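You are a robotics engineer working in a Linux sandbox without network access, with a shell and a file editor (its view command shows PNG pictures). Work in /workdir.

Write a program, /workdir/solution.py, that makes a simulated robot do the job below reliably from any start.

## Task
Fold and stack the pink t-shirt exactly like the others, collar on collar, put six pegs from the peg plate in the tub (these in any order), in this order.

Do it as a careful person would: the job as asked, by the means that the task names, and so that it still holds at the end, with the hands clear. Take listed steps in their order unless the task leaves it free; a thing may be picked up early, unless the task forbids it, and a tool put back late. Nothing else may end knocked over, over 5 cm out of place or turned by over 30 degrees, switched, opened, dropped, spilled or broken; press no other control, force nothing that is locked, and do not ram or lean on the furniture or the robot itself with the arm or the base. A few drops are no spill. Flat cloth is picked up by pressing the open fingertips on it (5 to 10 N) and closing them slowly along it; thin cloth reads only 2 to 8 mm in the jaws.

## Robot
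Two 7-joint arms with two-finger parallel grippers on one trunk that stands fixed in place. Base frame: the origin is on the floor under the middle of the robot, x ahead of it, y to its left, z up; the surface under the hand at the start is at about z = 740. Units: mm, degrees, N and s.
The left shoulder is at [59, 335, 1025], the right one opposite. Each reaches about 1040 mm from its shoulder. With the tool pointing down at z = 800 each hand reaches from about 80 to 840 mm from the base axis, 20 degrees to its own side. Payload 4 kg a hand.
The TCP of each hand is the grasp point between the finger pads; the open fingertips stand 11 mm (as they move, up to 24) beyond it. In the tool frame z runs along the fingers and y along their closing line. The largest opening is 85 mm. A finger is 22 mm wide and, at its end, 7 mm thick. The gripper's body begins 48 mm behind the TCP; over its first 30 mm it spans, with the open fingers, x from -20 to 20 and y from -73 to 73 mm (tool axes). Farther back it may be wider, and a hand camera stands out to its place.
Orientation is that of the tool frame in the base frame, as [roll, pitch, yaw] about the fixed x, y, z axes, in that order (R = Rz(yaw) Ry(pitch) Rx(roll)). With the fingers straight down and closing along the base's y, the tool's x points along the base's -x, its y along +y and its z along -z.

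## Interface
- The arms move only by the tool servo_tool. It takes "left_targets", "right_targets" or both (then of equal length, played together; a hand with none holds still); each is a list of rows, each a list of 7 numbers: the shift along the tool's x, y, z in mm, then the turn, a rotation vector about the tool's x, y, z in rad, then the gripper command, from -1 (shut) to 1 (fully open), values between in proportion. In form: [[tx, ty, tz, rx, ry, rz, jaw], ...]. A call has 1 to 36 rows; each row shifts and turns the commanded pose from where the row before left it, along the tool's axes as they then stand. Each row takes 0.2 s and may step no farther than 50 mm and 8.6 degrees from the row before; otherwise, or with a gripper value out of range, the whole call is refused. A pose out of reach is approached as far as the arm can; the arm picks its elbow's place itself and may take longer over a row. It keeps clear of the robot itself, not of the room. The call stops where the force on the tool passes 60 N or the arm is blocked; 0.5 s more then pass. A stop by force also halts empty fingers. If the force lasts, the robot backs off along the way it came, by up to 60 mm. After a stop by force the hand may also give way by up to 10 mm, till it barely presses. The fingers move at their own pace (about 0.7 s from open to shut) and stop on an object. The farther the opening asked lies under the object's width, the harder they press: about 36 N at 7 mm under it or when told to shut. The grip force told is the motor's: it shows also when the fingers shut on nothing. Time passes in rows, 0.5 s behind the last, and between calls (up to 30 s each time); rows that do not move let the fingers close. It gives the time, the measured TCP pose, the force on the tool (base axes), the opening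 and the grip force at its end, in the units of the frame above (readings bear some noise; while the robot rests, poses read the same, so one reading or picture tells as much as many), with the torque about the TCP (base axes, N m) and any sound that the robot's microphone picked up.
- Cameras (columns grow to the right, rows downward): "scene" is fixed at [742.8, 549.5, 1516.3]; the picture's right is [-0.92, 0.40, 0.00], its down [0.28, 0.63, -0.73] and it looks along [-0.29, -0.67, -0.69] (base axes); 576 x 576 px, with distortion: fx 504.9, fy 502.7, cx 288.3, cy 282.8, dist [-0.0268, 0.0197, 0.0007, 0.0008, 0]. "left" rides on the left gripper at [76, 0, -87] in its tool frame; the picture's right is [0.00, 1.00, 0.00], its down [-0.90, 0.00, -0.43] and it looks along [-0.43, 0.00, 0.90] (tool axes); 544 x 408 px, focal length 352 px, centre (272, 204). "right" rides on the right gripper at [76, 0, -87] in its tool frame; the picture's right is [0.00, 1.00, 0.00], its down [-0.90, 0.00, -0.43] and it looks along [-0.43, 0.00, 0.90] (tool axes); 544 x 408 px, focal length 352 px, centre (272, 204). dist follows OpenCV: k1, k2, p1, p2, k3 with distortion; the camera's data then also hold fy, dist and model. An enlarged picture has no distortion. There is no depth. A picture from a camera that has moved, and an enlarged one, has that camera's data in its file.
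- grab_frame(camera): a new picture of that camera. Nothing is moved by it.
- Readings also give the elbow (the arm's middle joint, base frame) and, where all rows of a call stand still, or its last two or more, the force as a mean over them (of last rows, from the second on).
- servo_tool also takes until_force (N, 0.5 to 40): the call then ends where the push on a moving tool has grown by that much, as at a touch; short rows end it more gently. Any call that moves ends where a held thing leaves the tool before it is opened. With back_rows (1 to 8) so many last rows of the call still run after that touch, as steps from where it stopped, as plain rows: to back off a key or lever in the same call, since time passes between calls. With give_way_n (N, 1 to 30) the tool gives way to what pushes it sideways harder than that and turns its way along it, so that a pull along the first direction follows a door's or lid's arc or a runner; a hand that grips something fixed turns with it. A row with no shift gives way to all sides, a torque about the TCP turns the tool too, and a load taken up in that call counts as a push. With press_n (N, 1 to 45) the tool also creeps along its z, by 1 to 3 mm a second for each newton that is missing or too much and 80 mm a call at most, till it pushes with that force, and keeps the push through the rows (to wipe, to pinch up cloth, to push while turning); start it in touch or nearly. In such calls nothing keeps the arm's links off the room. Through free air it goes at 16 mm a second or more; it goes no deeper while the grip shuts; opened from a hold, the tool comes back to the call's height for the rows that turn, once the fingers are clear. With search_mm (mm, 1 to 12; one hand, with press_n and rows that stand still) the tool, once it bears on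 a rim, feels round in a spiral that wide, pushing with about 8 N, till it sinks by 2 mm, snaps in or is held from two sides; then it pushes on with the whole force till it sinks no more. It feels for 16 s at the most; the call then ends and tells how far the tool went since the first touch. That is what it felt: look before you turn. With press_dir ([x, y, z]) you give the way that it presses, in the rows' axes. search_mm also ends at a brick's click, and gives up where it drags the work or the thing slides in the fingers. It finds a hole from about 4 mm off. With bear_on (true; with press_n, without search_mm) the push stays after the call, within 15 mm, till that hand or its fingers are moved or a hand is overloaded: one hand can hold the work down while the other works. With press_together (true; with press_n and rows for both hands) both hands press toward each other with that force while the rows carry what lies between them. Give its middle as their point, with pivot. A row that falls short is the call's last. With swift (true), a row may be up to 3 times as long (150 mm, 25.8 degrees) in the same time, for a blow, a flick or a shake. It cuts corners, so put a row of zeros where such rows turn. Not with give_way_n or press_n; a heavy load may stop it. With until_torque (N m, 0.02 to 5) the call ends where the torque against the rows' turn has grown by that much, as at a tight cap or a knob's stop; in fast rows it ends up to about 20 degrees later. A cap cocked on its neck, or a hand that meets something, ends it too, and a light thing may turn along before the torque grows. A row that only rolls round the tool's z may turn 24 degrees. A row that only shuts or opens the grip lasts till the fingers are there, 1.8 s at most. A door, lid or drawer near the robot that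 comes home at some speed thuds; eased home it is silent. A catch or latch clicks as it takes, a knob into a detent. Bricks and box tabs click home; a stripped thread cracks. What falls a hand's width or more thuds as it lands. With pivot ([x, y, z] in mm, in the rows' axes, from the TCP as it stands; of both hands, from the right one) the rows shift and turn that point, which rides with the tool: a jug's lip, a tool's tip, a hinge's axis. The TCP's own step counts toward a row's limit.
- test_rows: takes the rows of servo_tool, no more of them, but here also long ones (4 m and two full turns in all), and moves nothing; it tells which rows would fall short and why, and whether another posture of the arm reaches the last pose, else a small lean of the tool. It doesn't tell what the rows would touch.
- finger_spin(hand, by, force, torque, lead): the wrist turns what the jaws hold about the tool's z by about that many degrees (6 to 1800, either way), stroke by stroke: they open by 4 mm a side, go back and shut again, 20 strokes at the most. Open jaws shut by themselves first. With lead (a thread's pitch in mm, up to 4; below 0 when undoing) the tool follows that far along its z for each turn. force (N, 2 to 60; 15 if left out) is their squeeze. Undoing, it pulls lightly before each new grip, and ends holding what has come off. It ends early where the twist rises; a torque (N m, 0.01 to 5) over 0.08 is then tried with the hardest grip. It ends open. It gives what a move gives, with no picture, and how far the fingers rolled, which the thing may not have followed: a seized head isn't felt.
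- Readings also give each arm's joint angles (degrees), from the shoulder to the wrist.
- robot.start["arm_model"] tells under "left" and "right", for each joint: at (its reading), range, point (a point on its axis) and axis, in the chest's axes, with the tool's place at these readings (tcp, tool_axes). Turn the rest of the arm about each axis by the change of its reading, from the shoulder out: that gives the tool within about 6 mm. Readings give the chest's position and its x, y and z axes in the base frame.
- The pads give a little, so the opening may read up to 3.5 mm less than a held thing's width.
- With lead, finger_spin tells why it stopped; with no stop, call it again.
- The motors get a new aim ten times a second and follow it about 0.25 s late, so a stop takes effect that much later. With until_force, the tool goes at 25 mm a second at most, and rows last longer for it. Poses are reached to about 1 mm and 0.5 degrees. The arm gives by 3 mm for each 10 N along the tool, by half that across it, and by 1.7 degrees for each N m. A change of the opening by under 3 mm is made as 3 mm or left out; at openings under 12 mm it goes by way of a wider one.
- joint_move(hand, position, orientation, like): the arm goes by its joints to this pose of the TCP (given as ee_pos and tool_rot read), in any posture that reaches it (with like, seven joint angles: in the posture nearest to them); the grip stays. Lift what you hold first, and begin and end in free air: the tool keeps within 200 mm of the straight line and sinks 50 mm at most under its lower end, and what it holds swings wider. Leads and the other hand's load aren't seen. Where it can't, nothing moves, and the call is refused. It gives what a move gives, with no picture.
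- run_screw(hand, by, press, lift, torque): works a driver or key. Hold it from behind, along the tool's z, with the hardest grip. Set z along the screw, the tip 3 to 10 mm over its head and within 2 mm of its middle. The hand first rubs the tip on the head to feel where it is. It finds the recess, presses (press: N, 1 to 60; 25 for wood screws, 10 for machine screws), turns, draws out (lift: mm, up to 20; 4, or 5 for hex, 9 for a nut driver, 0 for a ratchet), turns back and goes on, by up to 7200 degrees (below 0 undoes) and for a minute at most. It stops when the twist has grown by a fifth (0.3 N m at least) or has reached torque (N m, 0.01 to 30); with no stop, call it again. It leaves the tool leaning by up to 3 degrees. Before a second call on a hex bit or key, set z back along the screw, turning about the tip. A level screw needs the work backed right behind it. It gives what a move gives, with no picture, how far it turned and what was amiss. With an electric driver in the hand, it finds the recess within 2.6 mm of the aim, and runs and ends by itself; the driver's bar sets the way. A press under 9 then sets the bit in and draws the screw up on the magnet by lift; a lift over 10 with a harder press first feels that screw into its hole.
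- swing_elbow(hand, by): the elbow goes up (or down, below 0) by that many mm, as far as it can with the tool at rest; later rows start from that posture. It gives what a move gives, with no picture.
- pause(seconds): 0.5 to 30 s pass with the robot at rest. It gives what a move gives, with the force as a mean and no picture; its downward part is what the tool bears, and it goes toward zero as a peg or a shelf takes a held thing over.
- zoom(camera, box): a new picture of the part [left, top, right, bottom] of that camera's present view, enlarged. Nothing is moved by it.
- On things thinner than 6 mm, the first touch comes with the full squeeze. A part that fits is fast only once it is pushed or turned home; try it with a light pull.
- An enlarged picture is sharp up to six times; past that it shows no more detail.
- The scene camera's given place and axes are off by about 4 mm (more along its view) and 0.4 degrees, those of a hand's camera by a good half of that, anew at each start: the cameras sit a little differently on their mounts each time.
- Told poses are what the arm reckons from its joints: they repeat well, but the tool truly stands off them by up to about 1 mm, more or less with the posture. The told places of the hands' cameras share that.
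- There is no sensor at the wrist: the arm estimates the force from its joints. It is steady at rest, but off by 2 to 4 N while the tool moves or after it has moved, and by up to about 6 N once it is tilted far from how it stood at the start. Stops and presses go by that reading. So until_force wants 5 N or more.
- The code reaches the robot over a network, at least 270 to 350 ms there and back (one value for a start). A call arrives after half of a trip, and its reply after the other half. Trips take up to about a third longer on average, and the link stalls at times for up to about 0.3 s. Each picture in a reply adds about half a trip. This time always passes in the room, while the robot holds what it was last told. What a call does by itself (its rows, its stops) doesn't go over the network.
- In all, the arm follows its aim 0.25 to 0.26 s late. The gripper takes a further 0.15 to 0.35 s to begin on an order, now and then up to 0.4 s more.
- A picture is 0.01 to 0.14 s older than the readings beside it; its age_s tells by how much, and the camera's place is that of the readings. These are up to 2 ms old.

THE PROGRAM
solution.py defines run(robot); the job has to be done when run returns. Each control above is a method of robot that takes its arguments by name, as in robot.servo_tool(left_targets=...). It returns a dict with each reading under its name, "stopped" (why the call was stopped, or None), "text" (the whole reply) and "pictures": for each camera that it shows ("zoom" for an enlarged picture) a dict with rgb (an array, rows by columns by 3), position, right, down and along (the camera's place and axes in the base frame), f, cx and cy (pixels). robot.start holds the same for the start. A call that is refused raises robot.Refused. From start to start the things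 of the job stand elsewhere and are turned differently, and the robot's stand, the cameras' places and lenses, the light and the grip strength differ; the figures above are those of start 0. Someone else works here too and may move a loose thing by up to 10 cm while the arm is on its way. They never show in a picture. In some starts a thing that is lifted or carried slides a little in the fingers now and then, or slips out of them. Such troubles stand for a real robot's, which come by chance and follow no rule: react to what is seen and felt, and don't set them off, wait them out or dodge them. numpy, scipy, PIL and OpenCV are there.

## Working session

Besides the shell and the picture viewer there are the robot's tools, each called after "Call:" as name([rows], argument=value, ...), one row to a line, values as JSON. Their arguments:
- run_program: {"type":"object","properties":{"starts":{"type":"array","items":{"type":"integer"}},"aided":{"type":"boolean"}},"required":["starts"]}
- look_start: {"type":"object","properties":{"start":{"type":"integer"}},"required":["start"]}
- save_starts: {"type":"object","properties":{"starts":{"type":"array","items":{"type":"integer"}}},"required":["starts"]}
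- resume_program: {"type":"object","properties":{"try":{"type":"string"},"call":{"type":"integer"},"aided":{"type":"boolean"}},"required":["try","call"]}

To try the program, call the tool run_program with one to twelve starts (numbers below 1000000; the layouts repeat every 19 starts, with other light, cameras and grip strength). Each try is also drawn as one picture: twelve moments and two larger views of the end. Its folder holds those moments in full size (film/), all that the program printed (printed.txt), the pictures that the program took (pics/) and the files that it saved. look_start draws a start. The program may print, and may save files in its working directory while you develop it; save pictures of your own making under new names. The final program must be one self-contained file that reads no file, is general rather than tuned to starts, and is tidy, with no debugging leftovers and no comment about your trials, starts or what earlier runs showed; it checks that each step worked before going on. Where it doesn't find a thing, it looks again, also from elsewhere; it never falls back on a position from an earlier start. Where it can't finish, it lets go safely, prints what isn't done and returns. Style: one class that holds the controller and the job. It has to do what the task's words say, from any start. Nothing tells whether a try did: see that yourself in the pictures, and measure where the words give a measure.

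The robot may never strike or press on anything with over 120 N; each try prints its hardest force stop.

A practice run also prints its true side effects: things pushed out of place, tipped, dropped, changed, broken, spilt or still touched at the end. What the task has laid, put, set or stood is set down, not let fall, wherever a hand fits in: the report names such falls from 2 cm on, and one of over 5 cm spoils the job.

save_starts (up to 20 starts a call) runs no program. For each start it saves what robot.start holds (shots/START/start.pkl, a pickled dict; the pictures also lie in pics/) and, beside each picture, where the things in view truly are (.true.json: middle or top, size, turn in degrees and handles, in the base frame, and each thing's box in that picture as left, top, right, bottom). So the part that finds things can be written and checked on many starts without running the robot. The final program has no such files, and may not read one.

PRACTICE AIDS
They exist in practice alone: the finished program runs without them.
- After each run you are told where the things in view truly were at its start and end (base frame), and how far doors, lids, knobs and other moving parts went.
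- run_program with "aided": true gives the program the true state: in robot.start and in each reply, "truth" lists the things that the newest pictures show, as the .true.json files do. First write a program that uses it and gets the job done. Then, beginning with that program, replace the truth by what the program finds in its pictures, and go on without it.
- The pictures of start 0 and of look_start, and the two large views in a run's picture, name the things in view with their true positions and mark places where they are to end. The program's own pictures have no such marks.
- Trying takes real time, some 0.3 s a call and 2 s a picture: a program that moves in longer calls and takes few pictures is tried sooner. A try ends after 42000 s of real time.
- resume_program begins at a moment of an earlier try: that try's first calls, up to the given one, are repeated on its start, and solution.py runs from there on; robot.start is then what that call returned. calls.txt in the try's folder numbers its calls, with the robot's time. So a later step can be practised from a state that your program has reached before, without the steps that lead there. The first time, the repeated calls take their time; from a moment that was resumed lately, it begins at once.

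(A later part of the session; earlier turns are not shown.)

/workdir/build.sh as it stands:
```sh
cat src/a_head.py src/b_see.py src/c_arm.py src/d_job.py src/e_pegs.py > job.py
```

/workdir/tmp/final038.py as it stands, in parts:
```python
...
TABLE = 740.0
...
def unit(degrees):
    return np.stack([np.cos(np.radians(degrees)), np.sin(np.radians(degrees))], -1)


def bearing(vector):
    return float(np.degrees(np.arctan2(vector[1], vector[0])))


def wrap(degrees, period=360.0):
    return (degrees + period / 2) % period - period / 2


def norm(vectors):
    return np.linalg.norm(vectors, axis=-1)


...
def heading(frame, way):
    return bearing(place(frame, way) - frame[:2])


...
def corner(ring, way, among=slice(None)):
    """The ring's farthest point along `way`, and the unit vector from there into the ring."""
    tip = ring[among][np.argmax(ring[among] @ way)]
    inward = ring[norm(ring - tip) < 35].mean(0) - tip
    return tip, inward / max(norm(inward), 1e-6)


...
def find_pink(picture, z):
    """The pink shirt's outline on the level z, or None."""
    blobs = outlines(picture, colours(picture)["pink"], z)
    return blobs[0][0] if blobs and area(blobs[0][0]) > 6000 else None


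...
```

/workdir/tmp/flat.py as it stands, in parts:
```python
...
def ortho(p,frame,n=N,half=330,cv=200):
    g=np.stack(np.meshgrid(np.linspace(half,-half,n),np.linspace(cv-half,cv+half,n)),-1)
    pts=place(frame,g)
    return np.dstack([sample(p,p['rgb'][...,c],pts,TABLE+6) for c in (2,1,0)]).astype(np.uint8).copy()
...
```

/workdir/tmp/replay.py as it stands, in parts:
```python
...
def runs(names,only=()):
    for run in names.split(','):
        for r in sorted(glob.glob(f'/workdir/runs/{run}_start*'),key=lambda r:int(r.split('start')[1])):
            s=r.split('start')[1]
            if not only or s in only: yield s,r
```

View /workdir/tmp/v.png

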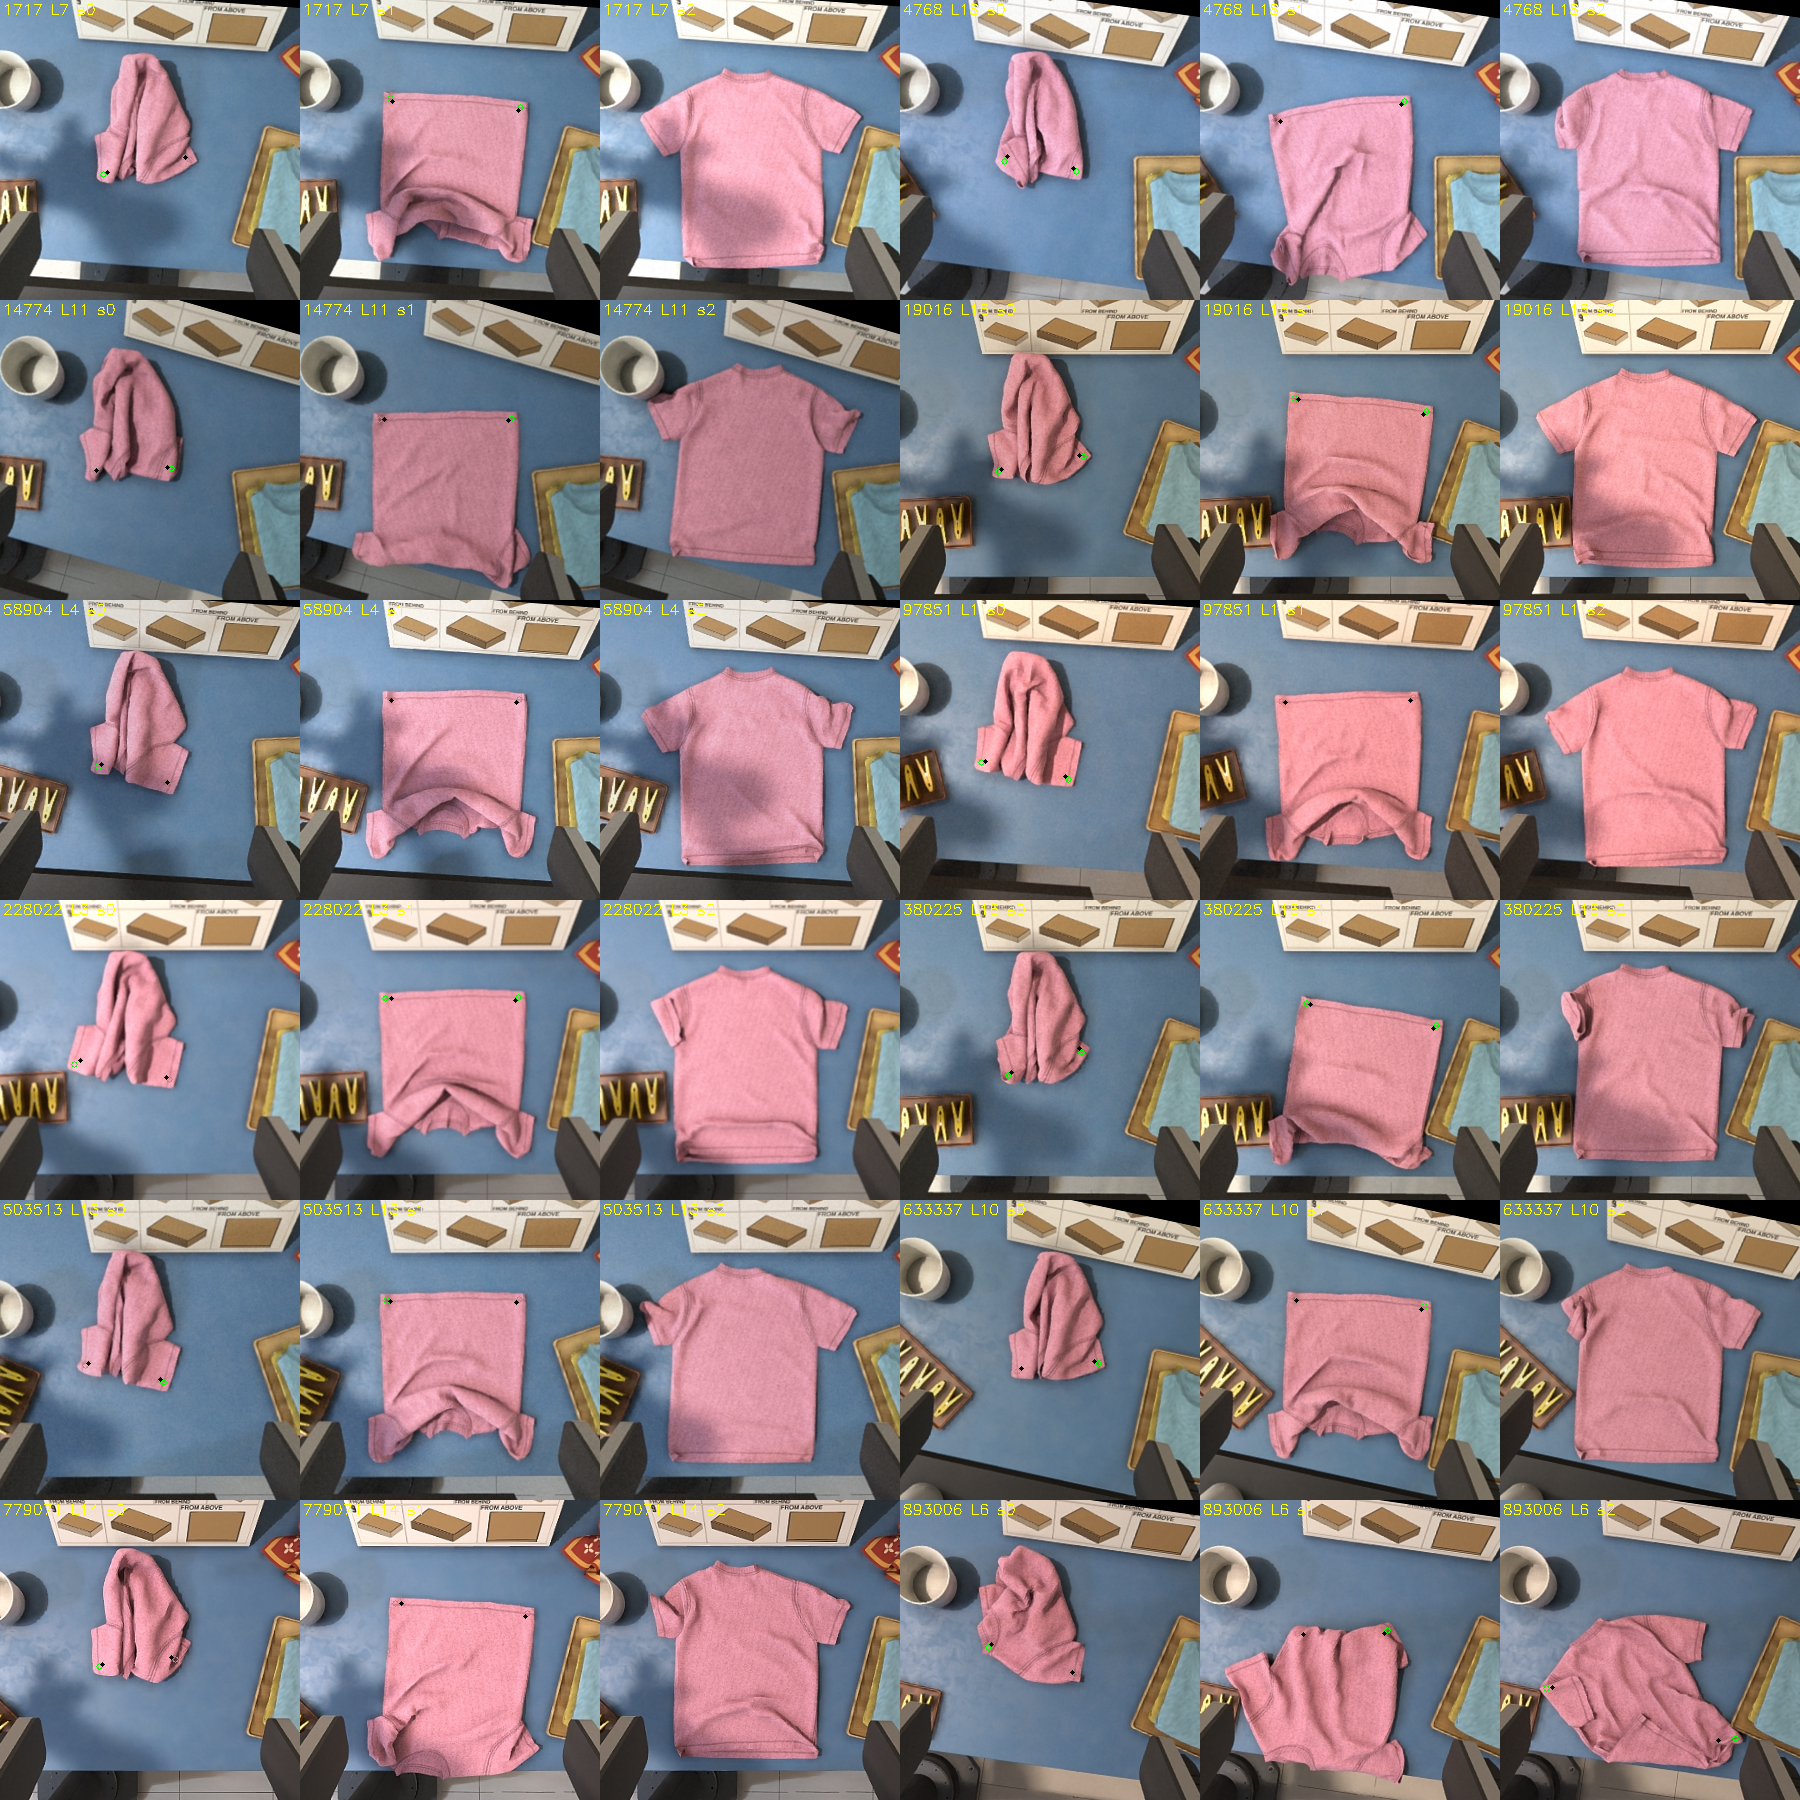

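```bash
cd /workdir; for r in runs/*_start*; do s=${r##*start}; if [ $((s%19)) = 6 ]; then echo $r $(ls $r | tr '\n' ' ' | cut -c1-100) $(ls $r/film 2>/dev/null| wc -l) $(wc -l < $r/calls.txt); fi; done; ls runs/038_start893006/film; cat devjob.py; cat mk.py; df -h /workdir | tail -1; nproc
```

```text
runs/008_start6 calls.txt film.png log.txt p00a.pkl p00a.png p01b.pkl p01b.png p02c.pkl p02c.png p03d.pkl p03d.png p 0 55
runs/009_start6 calls.txt film.png log.txt p00s.pkl p00s.png p01s.pkl p01s.png p02s.pkl p02s.png p03s.pkl p03s.png p 0 13
runs/011_start6 calls.txt film.png log.txt p00_survey.pkl p01_survey.pkl p02_survey.pkl p03_survey.pkl p04_survey.pk 0 90
runs/013_start6 calls.txt film.png log.txt p00_survey.pkl p01_survey.pkl p02_survey.pkl p03_survey.pkl p04_survey.pk 0 26
runs/019_start215 calls.txt film.png log.txt p00_survey.pkl p01_survey.pkl p02_survey.pkl p03_survey.pkl p04_survey.pk 0 46
runs/020_start234 calls.txt film.png log.txt p00_survey.pkl p01_survey.pkl p02_survey.pkl p03_survey.pkl p04_survey.pk 0 256
runs/020_start253 calls.txt film.png log.txt p00_survey.pkl p01_survey.pkl p02_survey.pkl p03_survey.pkl p04_survey.pk 0 268
runs/025_start272 calls.txt film.png log.txt p00_survey.pkl p01_survey.pkl p02_survey.pkl p03_survey.pkl p04_survey.pk 0 318
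runs/025_start291 calls.txt film.png log.txt p00_survey.pkl p01_survey.pkl p02_survey.pkl p03_survey.pkl p04_survey.pk 0 267
runs/026_start272 calls.txt film.png log.txt p00_see_packet.pkl p01_transfer.pkl p02_transfer.pkl p03_transfer.pkl p04 0 237
runs/027_start272 calls.txt film.png log.txt p00_see_packet.pkl p01_see_stack.pkl p02_dev.pkl p03_dev.pkl printed.txt 0 208
runs/028_start310 calls.txt film.png log.txt p00_survey.pkl p01_survey.pkl p02_survey.pkl p03_survey.pkl p04_survey.pk 0 252
runs/028_start329 calls.txt film.png log.txt p00_survey.pkl p01_survey.pkl p02_survey.pkl p03_survey.pkl p04_survey.pk 0 256
runs/031_start348 calls.txt film.png printed.txt solution.py 0 247
runs/035_start367 calls.txt film.png printed.txt solution.py 0 248
runs/038_start893006 calls.txt film film.png pics printed.txt solution.py 12 82
00_0s.png
01_22s.png
02_34s.png
03_56s.png
04_75s.png
05_87s.png
06_105s.png
07_118s.png
08_145s.png
09_178s.png
10_202s.png
11_232s.png
import os,re,time,pickle,traceback,sys,numpy as np,cv2
from job import *
import job
class Spy:
    def __init__(s,robot,d): s.r=robot; s.d=d; s.Refused=robot.Refused; s.start=robot.start
    def __getattr__(s,n):
        def call(**k):
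            try: r=getattr(s.r,n)(**k)
            except s.Refused as e: s.d.log('REFUSED',n,str(e)[:200]); raise
            s.d.after(n,k,r); return r
        return call
def stage():
    f=sys._getframe(); names=[]
    while f:
        if f.f_code.co_filename.endswith('job.py') and 'devjob' not in f.f_code.co_filename: names.append(f.f_code.co_name)
        f=f.f_back
    return [n for n in names[::-1] if n not in('run','do_shirt','move','picture','view_patch','view','retry','<lambda>','flatten','fold_sides','<listcomp>','<dictcomp>')]
class Dev(Job):
    def __init__(s,robot,K=None):
        s.t0=time.time(); s.f=open('log.txt','a'); s.start=int(re.search(r'start(\d+)',os.getcwd()).group(1)); s.np=0; s.nc=0; s.truth={}; s.raw=robot
        Job.__init__(s,Spy(robot,s))
    def log(s,*a):
        def fm(x):
            if isinstance(x,dict): return '{'+' '.join(k[0]+fm(v) for k,v in x.items())+'}'
            if isinstance(x,(list,tuple,np.ndarray)): return '['+' '.join(map(fm,x))+']'
            if isinstance(x,(float,np.floating)): return f'{x:.2f}' if abs(x)<1.5 else f'{x:.0f}'
            return str(x)
        print('>',*map(fm,a),file=s.f,flush=True)
    def after(s,n,k,l):
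        s.nc+=1; st=stage(); i=lambda v:' '.join(str(int(round(x))) for x in v)
        for t in l.get('truth') or []: s.truth[t['name']]=t
        if n in('grab_frame','zoom'):
            p=next(iter(l['pictures'].values())); name=f'p{s.np:02d}_{st[0] if st else "dev"}'; s.np+=1
            pickle.dump({'pic':p,'truth':l.get('truth'),'plan':s.plan,'pile':s.pile,'frame':s.frame,'stage':st},open(name+'.pkl','wb'))
            t=s.truth.get('pink t-shirt'); print(f'{s.nc:3d} PIC',name,('C '+', '.join(i(c) for c in t['own_corners']+[t['neck'],t['centre']])+f" top{t['top_z']:.0f} open{t['lies_open']}") if t and 'peg' not in name else '',file=s.f,flush=True); return
        msg=[(l['stopped'] or '')[:100]]+[k[:12]+':'+str(v)[:140] for k,v in l.items() if 'out of reach' in k or 'sound' in k]
        hs=[h for h in HANDS if h+'_targets' in k or k.get('hand')==h] or HANDS
        print(f"{s.nc:3d} {time.time()-s.t0:4.0f} t{l['time_s']:5.1f} {n[:2]} {'.'.join(x[:9] for x in st):20}",*(f"|{h[0]} {i(l[h+'_ee_pos'])} F {i(l[h+'_contact_force'])} o{l[h+'_opening']:.1f} J {i(l[h+'_joint angles'][::2])}" for h in hs),*msg,file=s.f,flush=True)
    def release(s):
        print('RELEASE',traceback.format_exc()[-700:],file=s.f,flush=True); Job.release(s)
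    def peek(s,X,half=170):
        from vis import project
        p=s.raw.start['pictures'].get('scene') or s.raw.grab_frame(camera='scene')['pictures']['scene']; c=project(p,np.array(X,float)); r=half*p['f']/norm(np.array(X)-p['position'])
        if np.isfinite(c).all():
            c=np.clip(c,r,575-r); s.robot.zoom(camera='scene',box=[int(v) for v in (c[0]-r,c[1]-r,c[0]+r,c[1]+r)])
    def peek_hang(s):
        t=(s.tip('left')+s.tip('right'))/2; s.peek(t-(0,0,100),220)
def guard(fn,K=lambda start:{},cls=Dev):
    def run(robot):
        d=cls(robot); job.__dict__.update(K(d.start)); d.log('K',{})
        print(K(d.start),file=d.f)
        try: fn(d)
        except Exception: print(traceback.format_exc(),file=d.f,flush=True); print('EXC')
    return run
def restore(d,folder):
    """dev only: rebuild what the survey of an earlier try found"""
    import glob
    D=[pickle.load(open(f,'rb')) for f in sorted(glob.glob(f'/workdir/runs/{folder}/p*survey.pkl'))]
    for x in D: d.chart(x['pic'])
    L=pickle.load(open(sorted(glob.glob(f'/workdir/runs/{folder}/p*see_shirt.pkl'))[0],'rb'))
    d.plan,d.pile=L['plan'],L['pile']; d.folder=d.best_hand(*(d.spot(u,v) for u in(-150,150) for v in(100,400)))
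def restore_at(d,folder,name):
    restore(d,folder); L=pickle.load(open(f'/workdir/runs/{folder}/{name}.pkl','rb')); d.pile,d.frame=L['pile'],L['frame']; return L
def restore_pics(d,folder,survey,flat,pile):
    """dev only: rebuild the state of a run of the final file from its pics (numbers)"""
    import glob
    from vis import loadpic
    def L(n):
        p=loadpic(glob.glob(f'/workdir/runs/{folder}/pics/{n:03d}_*.json')[0][:-5]); return {k:(np.array(v) if isinstance(v,list) else v) for k,v in p.items()}
    for n in survey: d.chart(L(n))
    d.plan_spread(); d.frame=fit_shirt(find_pink(L(flat),TABLE+6))[0]
    d.pile=find_pile(L(pile))[0]; d.tray=find_tray(L(pile),d.pile); return L
"""mk.py 'lambda start: {...}' : job.py + inlined logger -> self-contained solution.py"""
import sys,os
os.system('sh build.sh')
s=open('job.py').read(); s=s[:s.index('def run(robot):')]
s+='''
import os,time,pickle,traceback,sys
class Spy:
    def __init__(s,robot,d): s.r=robot; s.d=d; s.Refused=robot.Refused; s.start=robot.start
    def __getattr__(s,n):
        def call(**k):
            try: r=getattr(s.r,n)(**k)
            except s.Refused as e: s.d.log('REFUSED',n,str(e)[:200]); raise
            s.d.after(n,k,r); return r
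        return call
def stage():
    f=sys._getframe(); names=[]
    while f:
        if f.f_code.co_qualname.startswith('Job.'): names.append(f.f_code.co_name)
        f=f.f_back
    return [n for n in names[::-1] if n not in('run','do_shirt','move','picture','view_patch','view','retry','<lambda>','flatten','fold_sides','<listcomp>','<dictcomp>')]
'''
d=open('devjob.py').read(); d=d[d.index('class Dev(Job):'):d.index('    def peek(s')]
d=d.replace("s.start=int(re.search(r'start(\\d+)',os.getcwd()).group(1))","s.start=int((re.search(r'start(\\d+)',os.getcwd()) or [0,0])[1])")
s+=d+'''    def peek(s,X,half=170):
        p=s.raw.start['pictures']['scene']; e=np.array(X,float)-p['position']; c=np.array([e@p['right'],e@p['down']])/(e@p['along'])*p['f']+[p['cx'],p['cy']]; r=half*p['f']/norm(e)
        c=np.clip(c,r,575-r); s.robot.zoom(camera='scene',box=[int(v) for v in (c[0]-r,c[1]-r,c[0]+r,c[1]+r)])
def run(robot):
    d=Dev(robot); K=(%s)(d.start); globals().update(K); print(K,file=d.f)
    try:
        d.run()
        if d.pile is not None: d.peek(np.r_[d.pile[:2],PILE_TOP],200)
    except Exception: print(traceback.format_exc(),file=d.f,flush=True); print('EXC')
'''%(sys.argv[1] if sys.argv[1:] else 'lambda s:{}')
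open('solution.py','w').write(s); compile(s,'s','exec')
/dev/vda        252G  4.5G   77G   6% /
2
```

```bash
cd /workdir && cat > tmp/flat2.py <<'EOF'
import sys; sys.path.insert(0,'/workdir'); sys.path.insert(0,'/workdir/tmp')
from flat import *
out={}
for run in '013,016,017,019,020,025,028'.split(','):
    for st,r in runs(run):
        fs=sorted(glob.glob(r+'/p*_see_shirt.pkl'))
        D=[pickle.load(open(f,'rb')) for f in fs]
        D=[d for d in D if d['stage'][0]=='see_shirt']
        if D: out[run+'_'+st]=(D[0]['plan'],[{k:(np.array(v) if isinstance(v,list) else v) for k,v in d['pic'].items()} for d in D])
for st,(plan,S) in pickle.load(open('tmp/flat_038.pkl','rb')).items(): out['038_'+st]=(plan,[s[0] for s in S])
pickle.dump(out,open('tmp/flat_all.pkl','wb'))
print({k:len(v[1]) for k,v in out.items()})
tiles=[]
for k,(plan,P) in out.items():
    if int(k[4:])%19==6:
        for i in range(3):
            im=ortho(P[min(i,len(P)-1)],plan); cv2.putText(im,f'{k} s{i}',(2,14),0,.5,(0,255,255),1); tiles.append(im)
per=6
while len(tiles)%per: tiles.append(tiles[0]*0)
cv2.imwrite('tmp/v.png',np.vstack([np.hstack(tiles[i:i+per]) for i in range(0,len(tiles),per)]))
EOF
python3 tmp/flat2.py; grep -h -A8 "draw_out" runs/028_start310/log.txt | head -30 | cut -c1-200;  grep -h "draw_out" runs/028_start311/log.txt | cut -c1-200
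```

```text
{'013_0': 3, '013_1': 3, '013_2': 3, '013_3': 3, '013_4': 3, '013_5': 3, '013_6': 1, '013_8': 3, '013_10': 3, '013_11': 2, '013_15': 3, '013_16': 3, '016_0': 3, '016_1': 3, '016_2': 3, '016_3': 3, '016_4': 3, '016_5': 3, '016_8': 3, '016_10': 3, '016_15': 3, '016_16': 3, '016_17': 2, '016_18': 3, '017_190': 1, '017_191': 3, '017_192': 3, '017_193': 3, '017_194': 3, '017_195': 3, '017_198': 2, '017_199': 3, '017_200': 3, '017_204': 3, '017_205': 3, '017_207': 3, '019_209': 3, '019_210': 3, '019_211': 3, '019_212': 3, '019_213': 3, '019_214': 3, '019_215': 2, '019_217': 3, '019_219': 3, '019_220': 5, '019_224': 3, '019_226': 3, '020_228': 3, '020_229': 3, '020_230': 3, '020_232': 3, '020_233': 3, '020_234': 3, '020_235': 3, '020_238': 3, '020_239': 5, '020_243': 3, '020_253': 5, '020_258': 3, '025_266': 3, '025_268': 3, '025_272': 9, '025_276': 3, '025_277': 7, '025_281': 3, '025_289': 3, '025_291': 5, '025_293': 3, '025_296': 5, '025_297': 3, '025_302': 3, '028_305': 3, '028_307': 3, '028_309': 3, '028_310': 3, '028_311': 3, '028_313': 5, '028_315': 3, '028_316': 3, '028_321': 3, '028_322': 5, '028_329': 3, '028_334': 3, '038_1717': 3, '038_4768': 3, '038_14774': 3, '038_19016': 3, '038_58904': 3, '038_97851': 3, '038_228022': 3, '038_380225': 3, '038_503513': 3, '038_633337': 3, '038_779071': 3, '038_893006': 5}
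 21   85 t 40.7 se draw_out_.alone      |l 432 260 1153 F -2 -1 1 o85.1 J -13 -24 2 -11 |r 564 -460 1307 F 0 0 2 o85.1 J -28 -16 -1 13 
 22   92 t 44.3 se draw_out_.alone      |l 432 351 1153 F -2 0 2 o85.1 J -19 -12 -4 8 |r 816 -175 1099 F 0 2 0 o85.1 J 9 -14 15 -16 
 23 PIC p07_draw_out_heap 
 24  311 t 53.6 se draw_out_            |r 930 -149 824 F -1 4 0 o6.1 J 4 -21 18 6 
 25  402 t 56.2 se draw_out_            |r 872 -155 1129 F 1 3 1 o6.1 J 5 -21 15 5 
 26  548 t 60.8 se draw_out_            |r 520 -448 1105 F 0 0 0 o4.8 J -16 -3 1 -64 
 27  625 t 63.6 se draw_out_            |r 790 -389 811 F -1 2 1 o4.8 J -5 -2 1 -74 
 28  670 t 66.2 se draw_out_.let_go     |r 790 -389 875 F 0 -1 1 o69.4 J -6 -2 1 -73 
 29  673 t 67.2 se see_shirt.alone      |l 432 351 1153 F -1 0 1 o85.1 J -19 -12 -4 8 |r 790 -390 919 F -1 0 0 o69.4 J -6 -4 3 -74 
 30  679 t 70.5 se see_shirt.alone      |l 432 260 1152 F -2 1 0 o85.1 J -12 -23 2 -12 |r 563 -460 1308 F 0 2 -1 o85.1 J -30 -20 1 12 
 31 PIC p08_see_shirt 
> touch {l[-94 -3 -42] r[-15 0.00 -0.00]} 57
 32  691 t 76.2 se spread_by.pinch      |l 567 -336 847 F -4 0 0 o40.0 J 29 -52 19 50 |r 639 -503 848 F 0 -1 2 o40.0 J -23 -13 11 -5 
 33  707 t 79.5 se spread_by.pinch      |l 566 -336 784 F -3 0 3 o40.0 J 29 -51 19 53 |r 639 -503 785 F -1 0 2 o40.0 J -23 -12 12 -5 
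 34  803 t 82.9 se spread_by.pinch      |l 578 -336 767 F -3 -1 6 o3.2 J 30 -52 19 56 |r 644 -494 768 F -2 1 9 o5.1 J -21 -12 12 -6 
 35  885 t 85.9 se spread_by.lay_with_  |l 641 -335 1172 F -4 1 1 o2.9 J 57 -8 52 16 |r 682 -501 1182 F 1 1 1 o4.8 J -34 -22 -3 2 
 14   71 t 34.5 se draw_out_.alone      |l 432 472 1153 F 0 1 0 o85.3 J -30 -2 -10 30 |r 437 -29 1306 F 0 0 -1 o84.8 J 35 -31 33 -50 
 15   75 t 37.5 se draw_out_.alone      |l 697 304 1103 F 1 2 0 o85.3 J -5 -13 10 -9 |r 433 -259 1153 F 0 0 -1 o84.8 J 0 -13 4 -13 
 16 PIC p05_draw_out_heap 
 17  184 t 44.9 se draw_out_            |l 765 308 824 F -1 0 1 o6.0 J 16 13 27 -56 
 18  265 t 47.3 se draw_out_            |l 707 302 1130 F 1 0 -2 o6.0 J 11 1 20 -38 
 19  404 t 52.0 se draw_out_            |l 393 -54 1104 F 0 2 -1 o4.8 J 33 -32 16 30 
 20  507 t 55.1 se draw_out_            |l 672 -51 810 F 1 0 0 o4.8 J 25 -25 23 51 
 21  552 t 57.9 se draw_out_.let_go     |l 671 -52 874 F 0 -1 -1 o70.4 J 26 -25 22 52 
```

View /workdir/tmp/v.png

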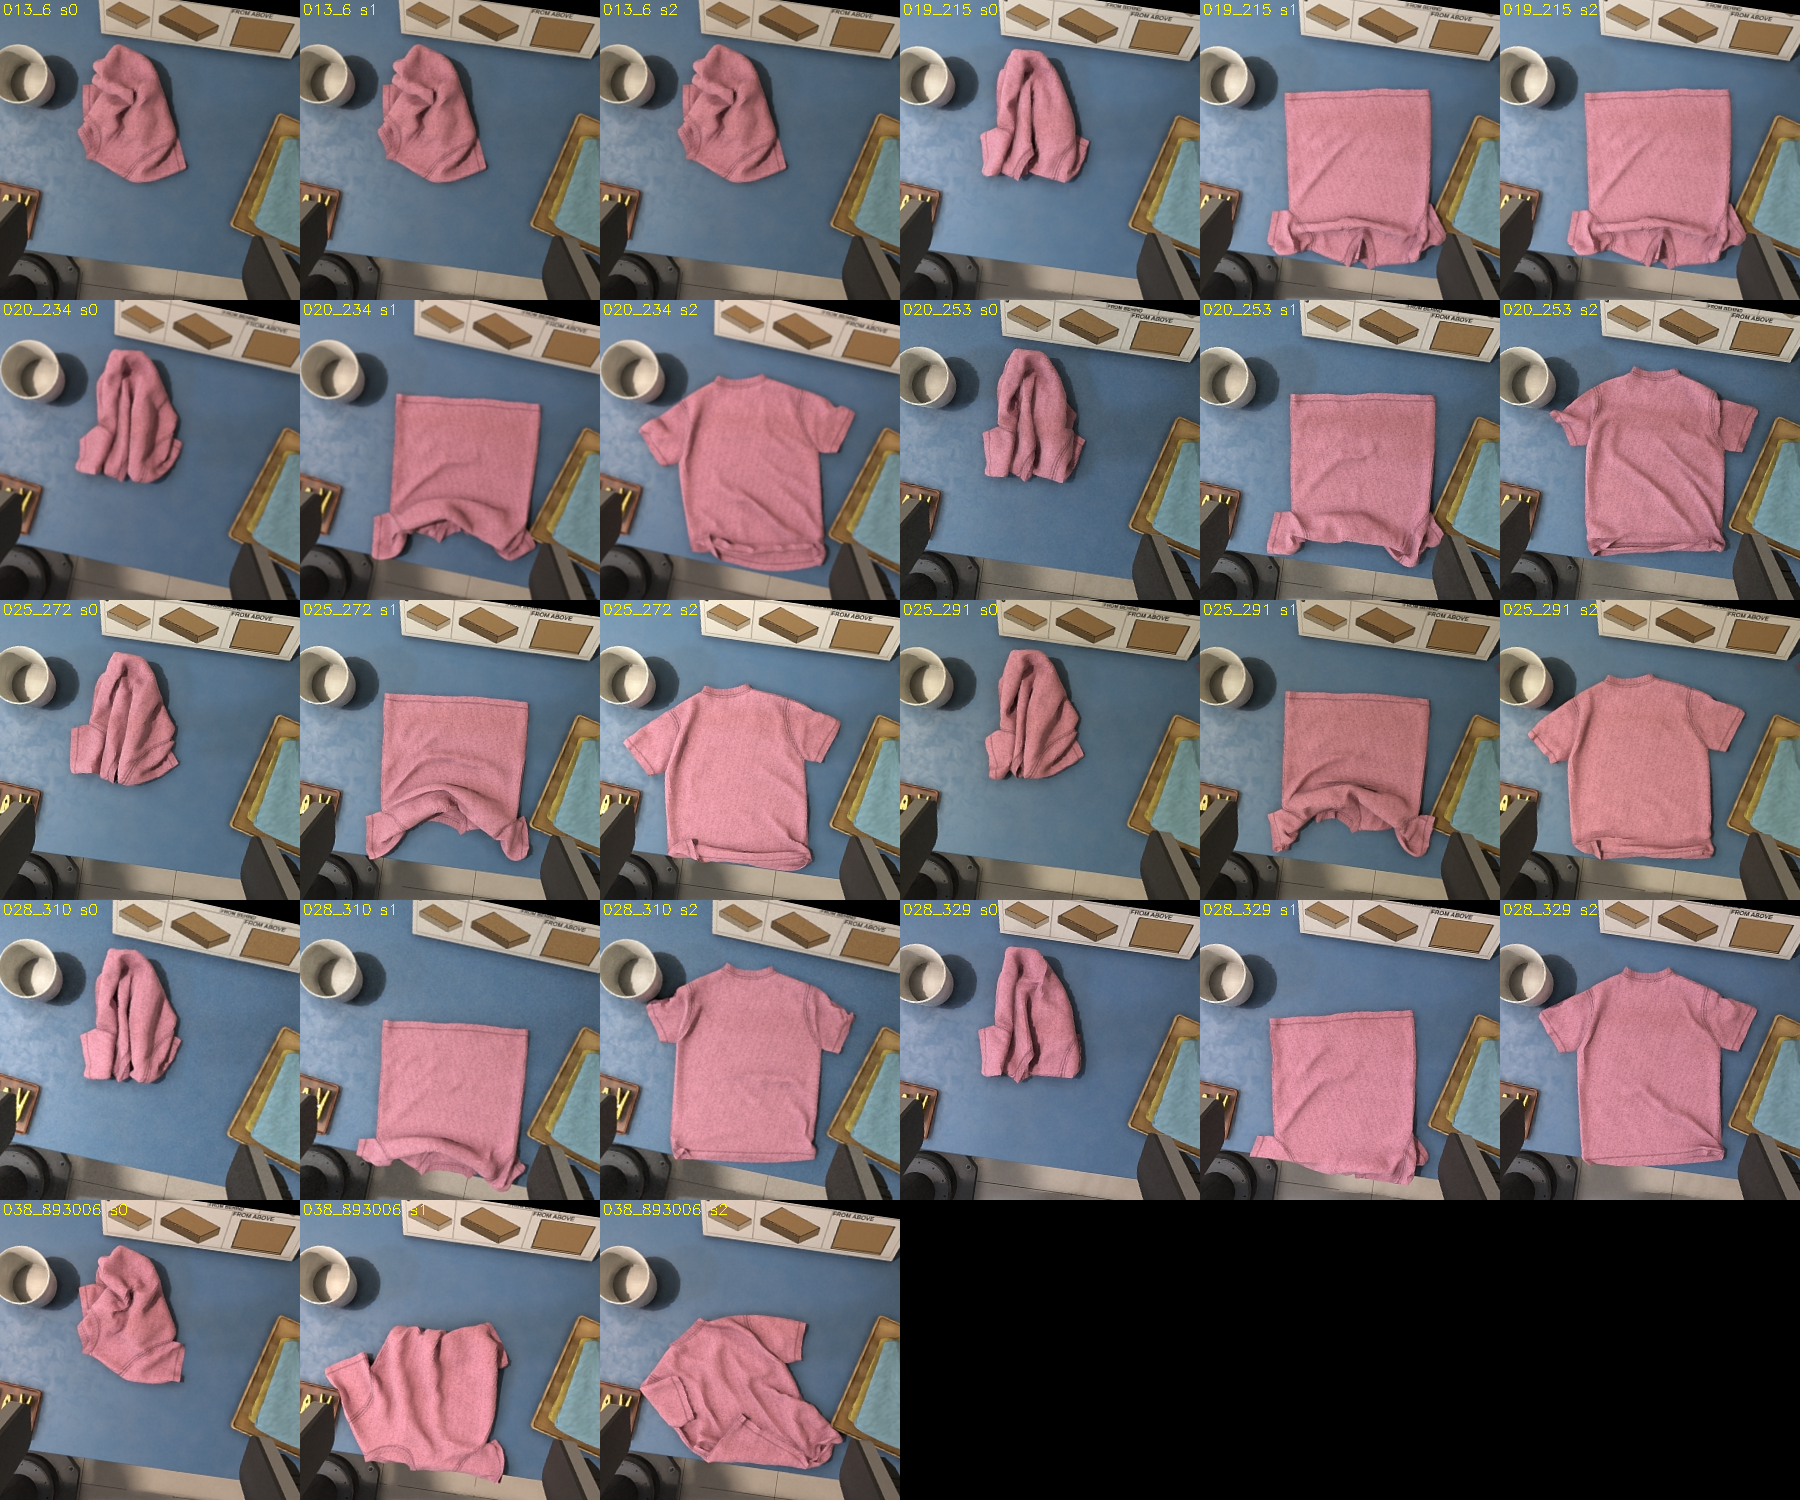

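```bash
cd /workdir && cat > tmp/flat3.py <<'EOF'
import sys; sys.path.insert(0,'/workdir'); sys.path.insert(0,'/workdir/tmp')
from flat import *
out=pickle.load(open('tmp/flat_all.pkl','rb'))
which=sys.argv[1]; tiles=[]
for k,(plan,P) in out.items():
    for i in ([0] if which=='0' else range(1,len(P),2)):
        if i>=len(P): continue
        im=ortho(P[i],plan,n=170,half=230 if which=='0' else 300,cv=130 if which=='0' else 230); 
        txt=f'{k} L{int(k[4:])%19}'
        cv2.putText(im,txt,(2,10),0,.38,(0,255,255),1)
        if which!='0':
            ring=find_pink(P[i],TABLE+6)
            c=[corner(ring,unit(heading(plan,(s*.6,-1))))[0] for s in (1,-1)]
            line=np.linspace(*c,20); off=cKDTree(ring).query(line)[0]
            cv2.putText(im,f'{i} w{norm(c[0]-c[1]):.0f} o{off.max():.0f} a{wrap(bearing(c[0]-c[1])-plan[2]+90):.0f}',(2,165),0,.42,(0,255,255),1)
        tiles.append(im)
per=11
while len(tiles)%per: tiles.append(tiles[0]*0)
cv2.imwrite(f'tmp/v{which}.png',np.vstack([np.hstack(tiles[i:i+per]) for i in range(0,len(tiles),per)]))
EOF
python3 tmp/flat3.py 0; python3 tmp/flat3.py 1
```

```text
(no output)
```

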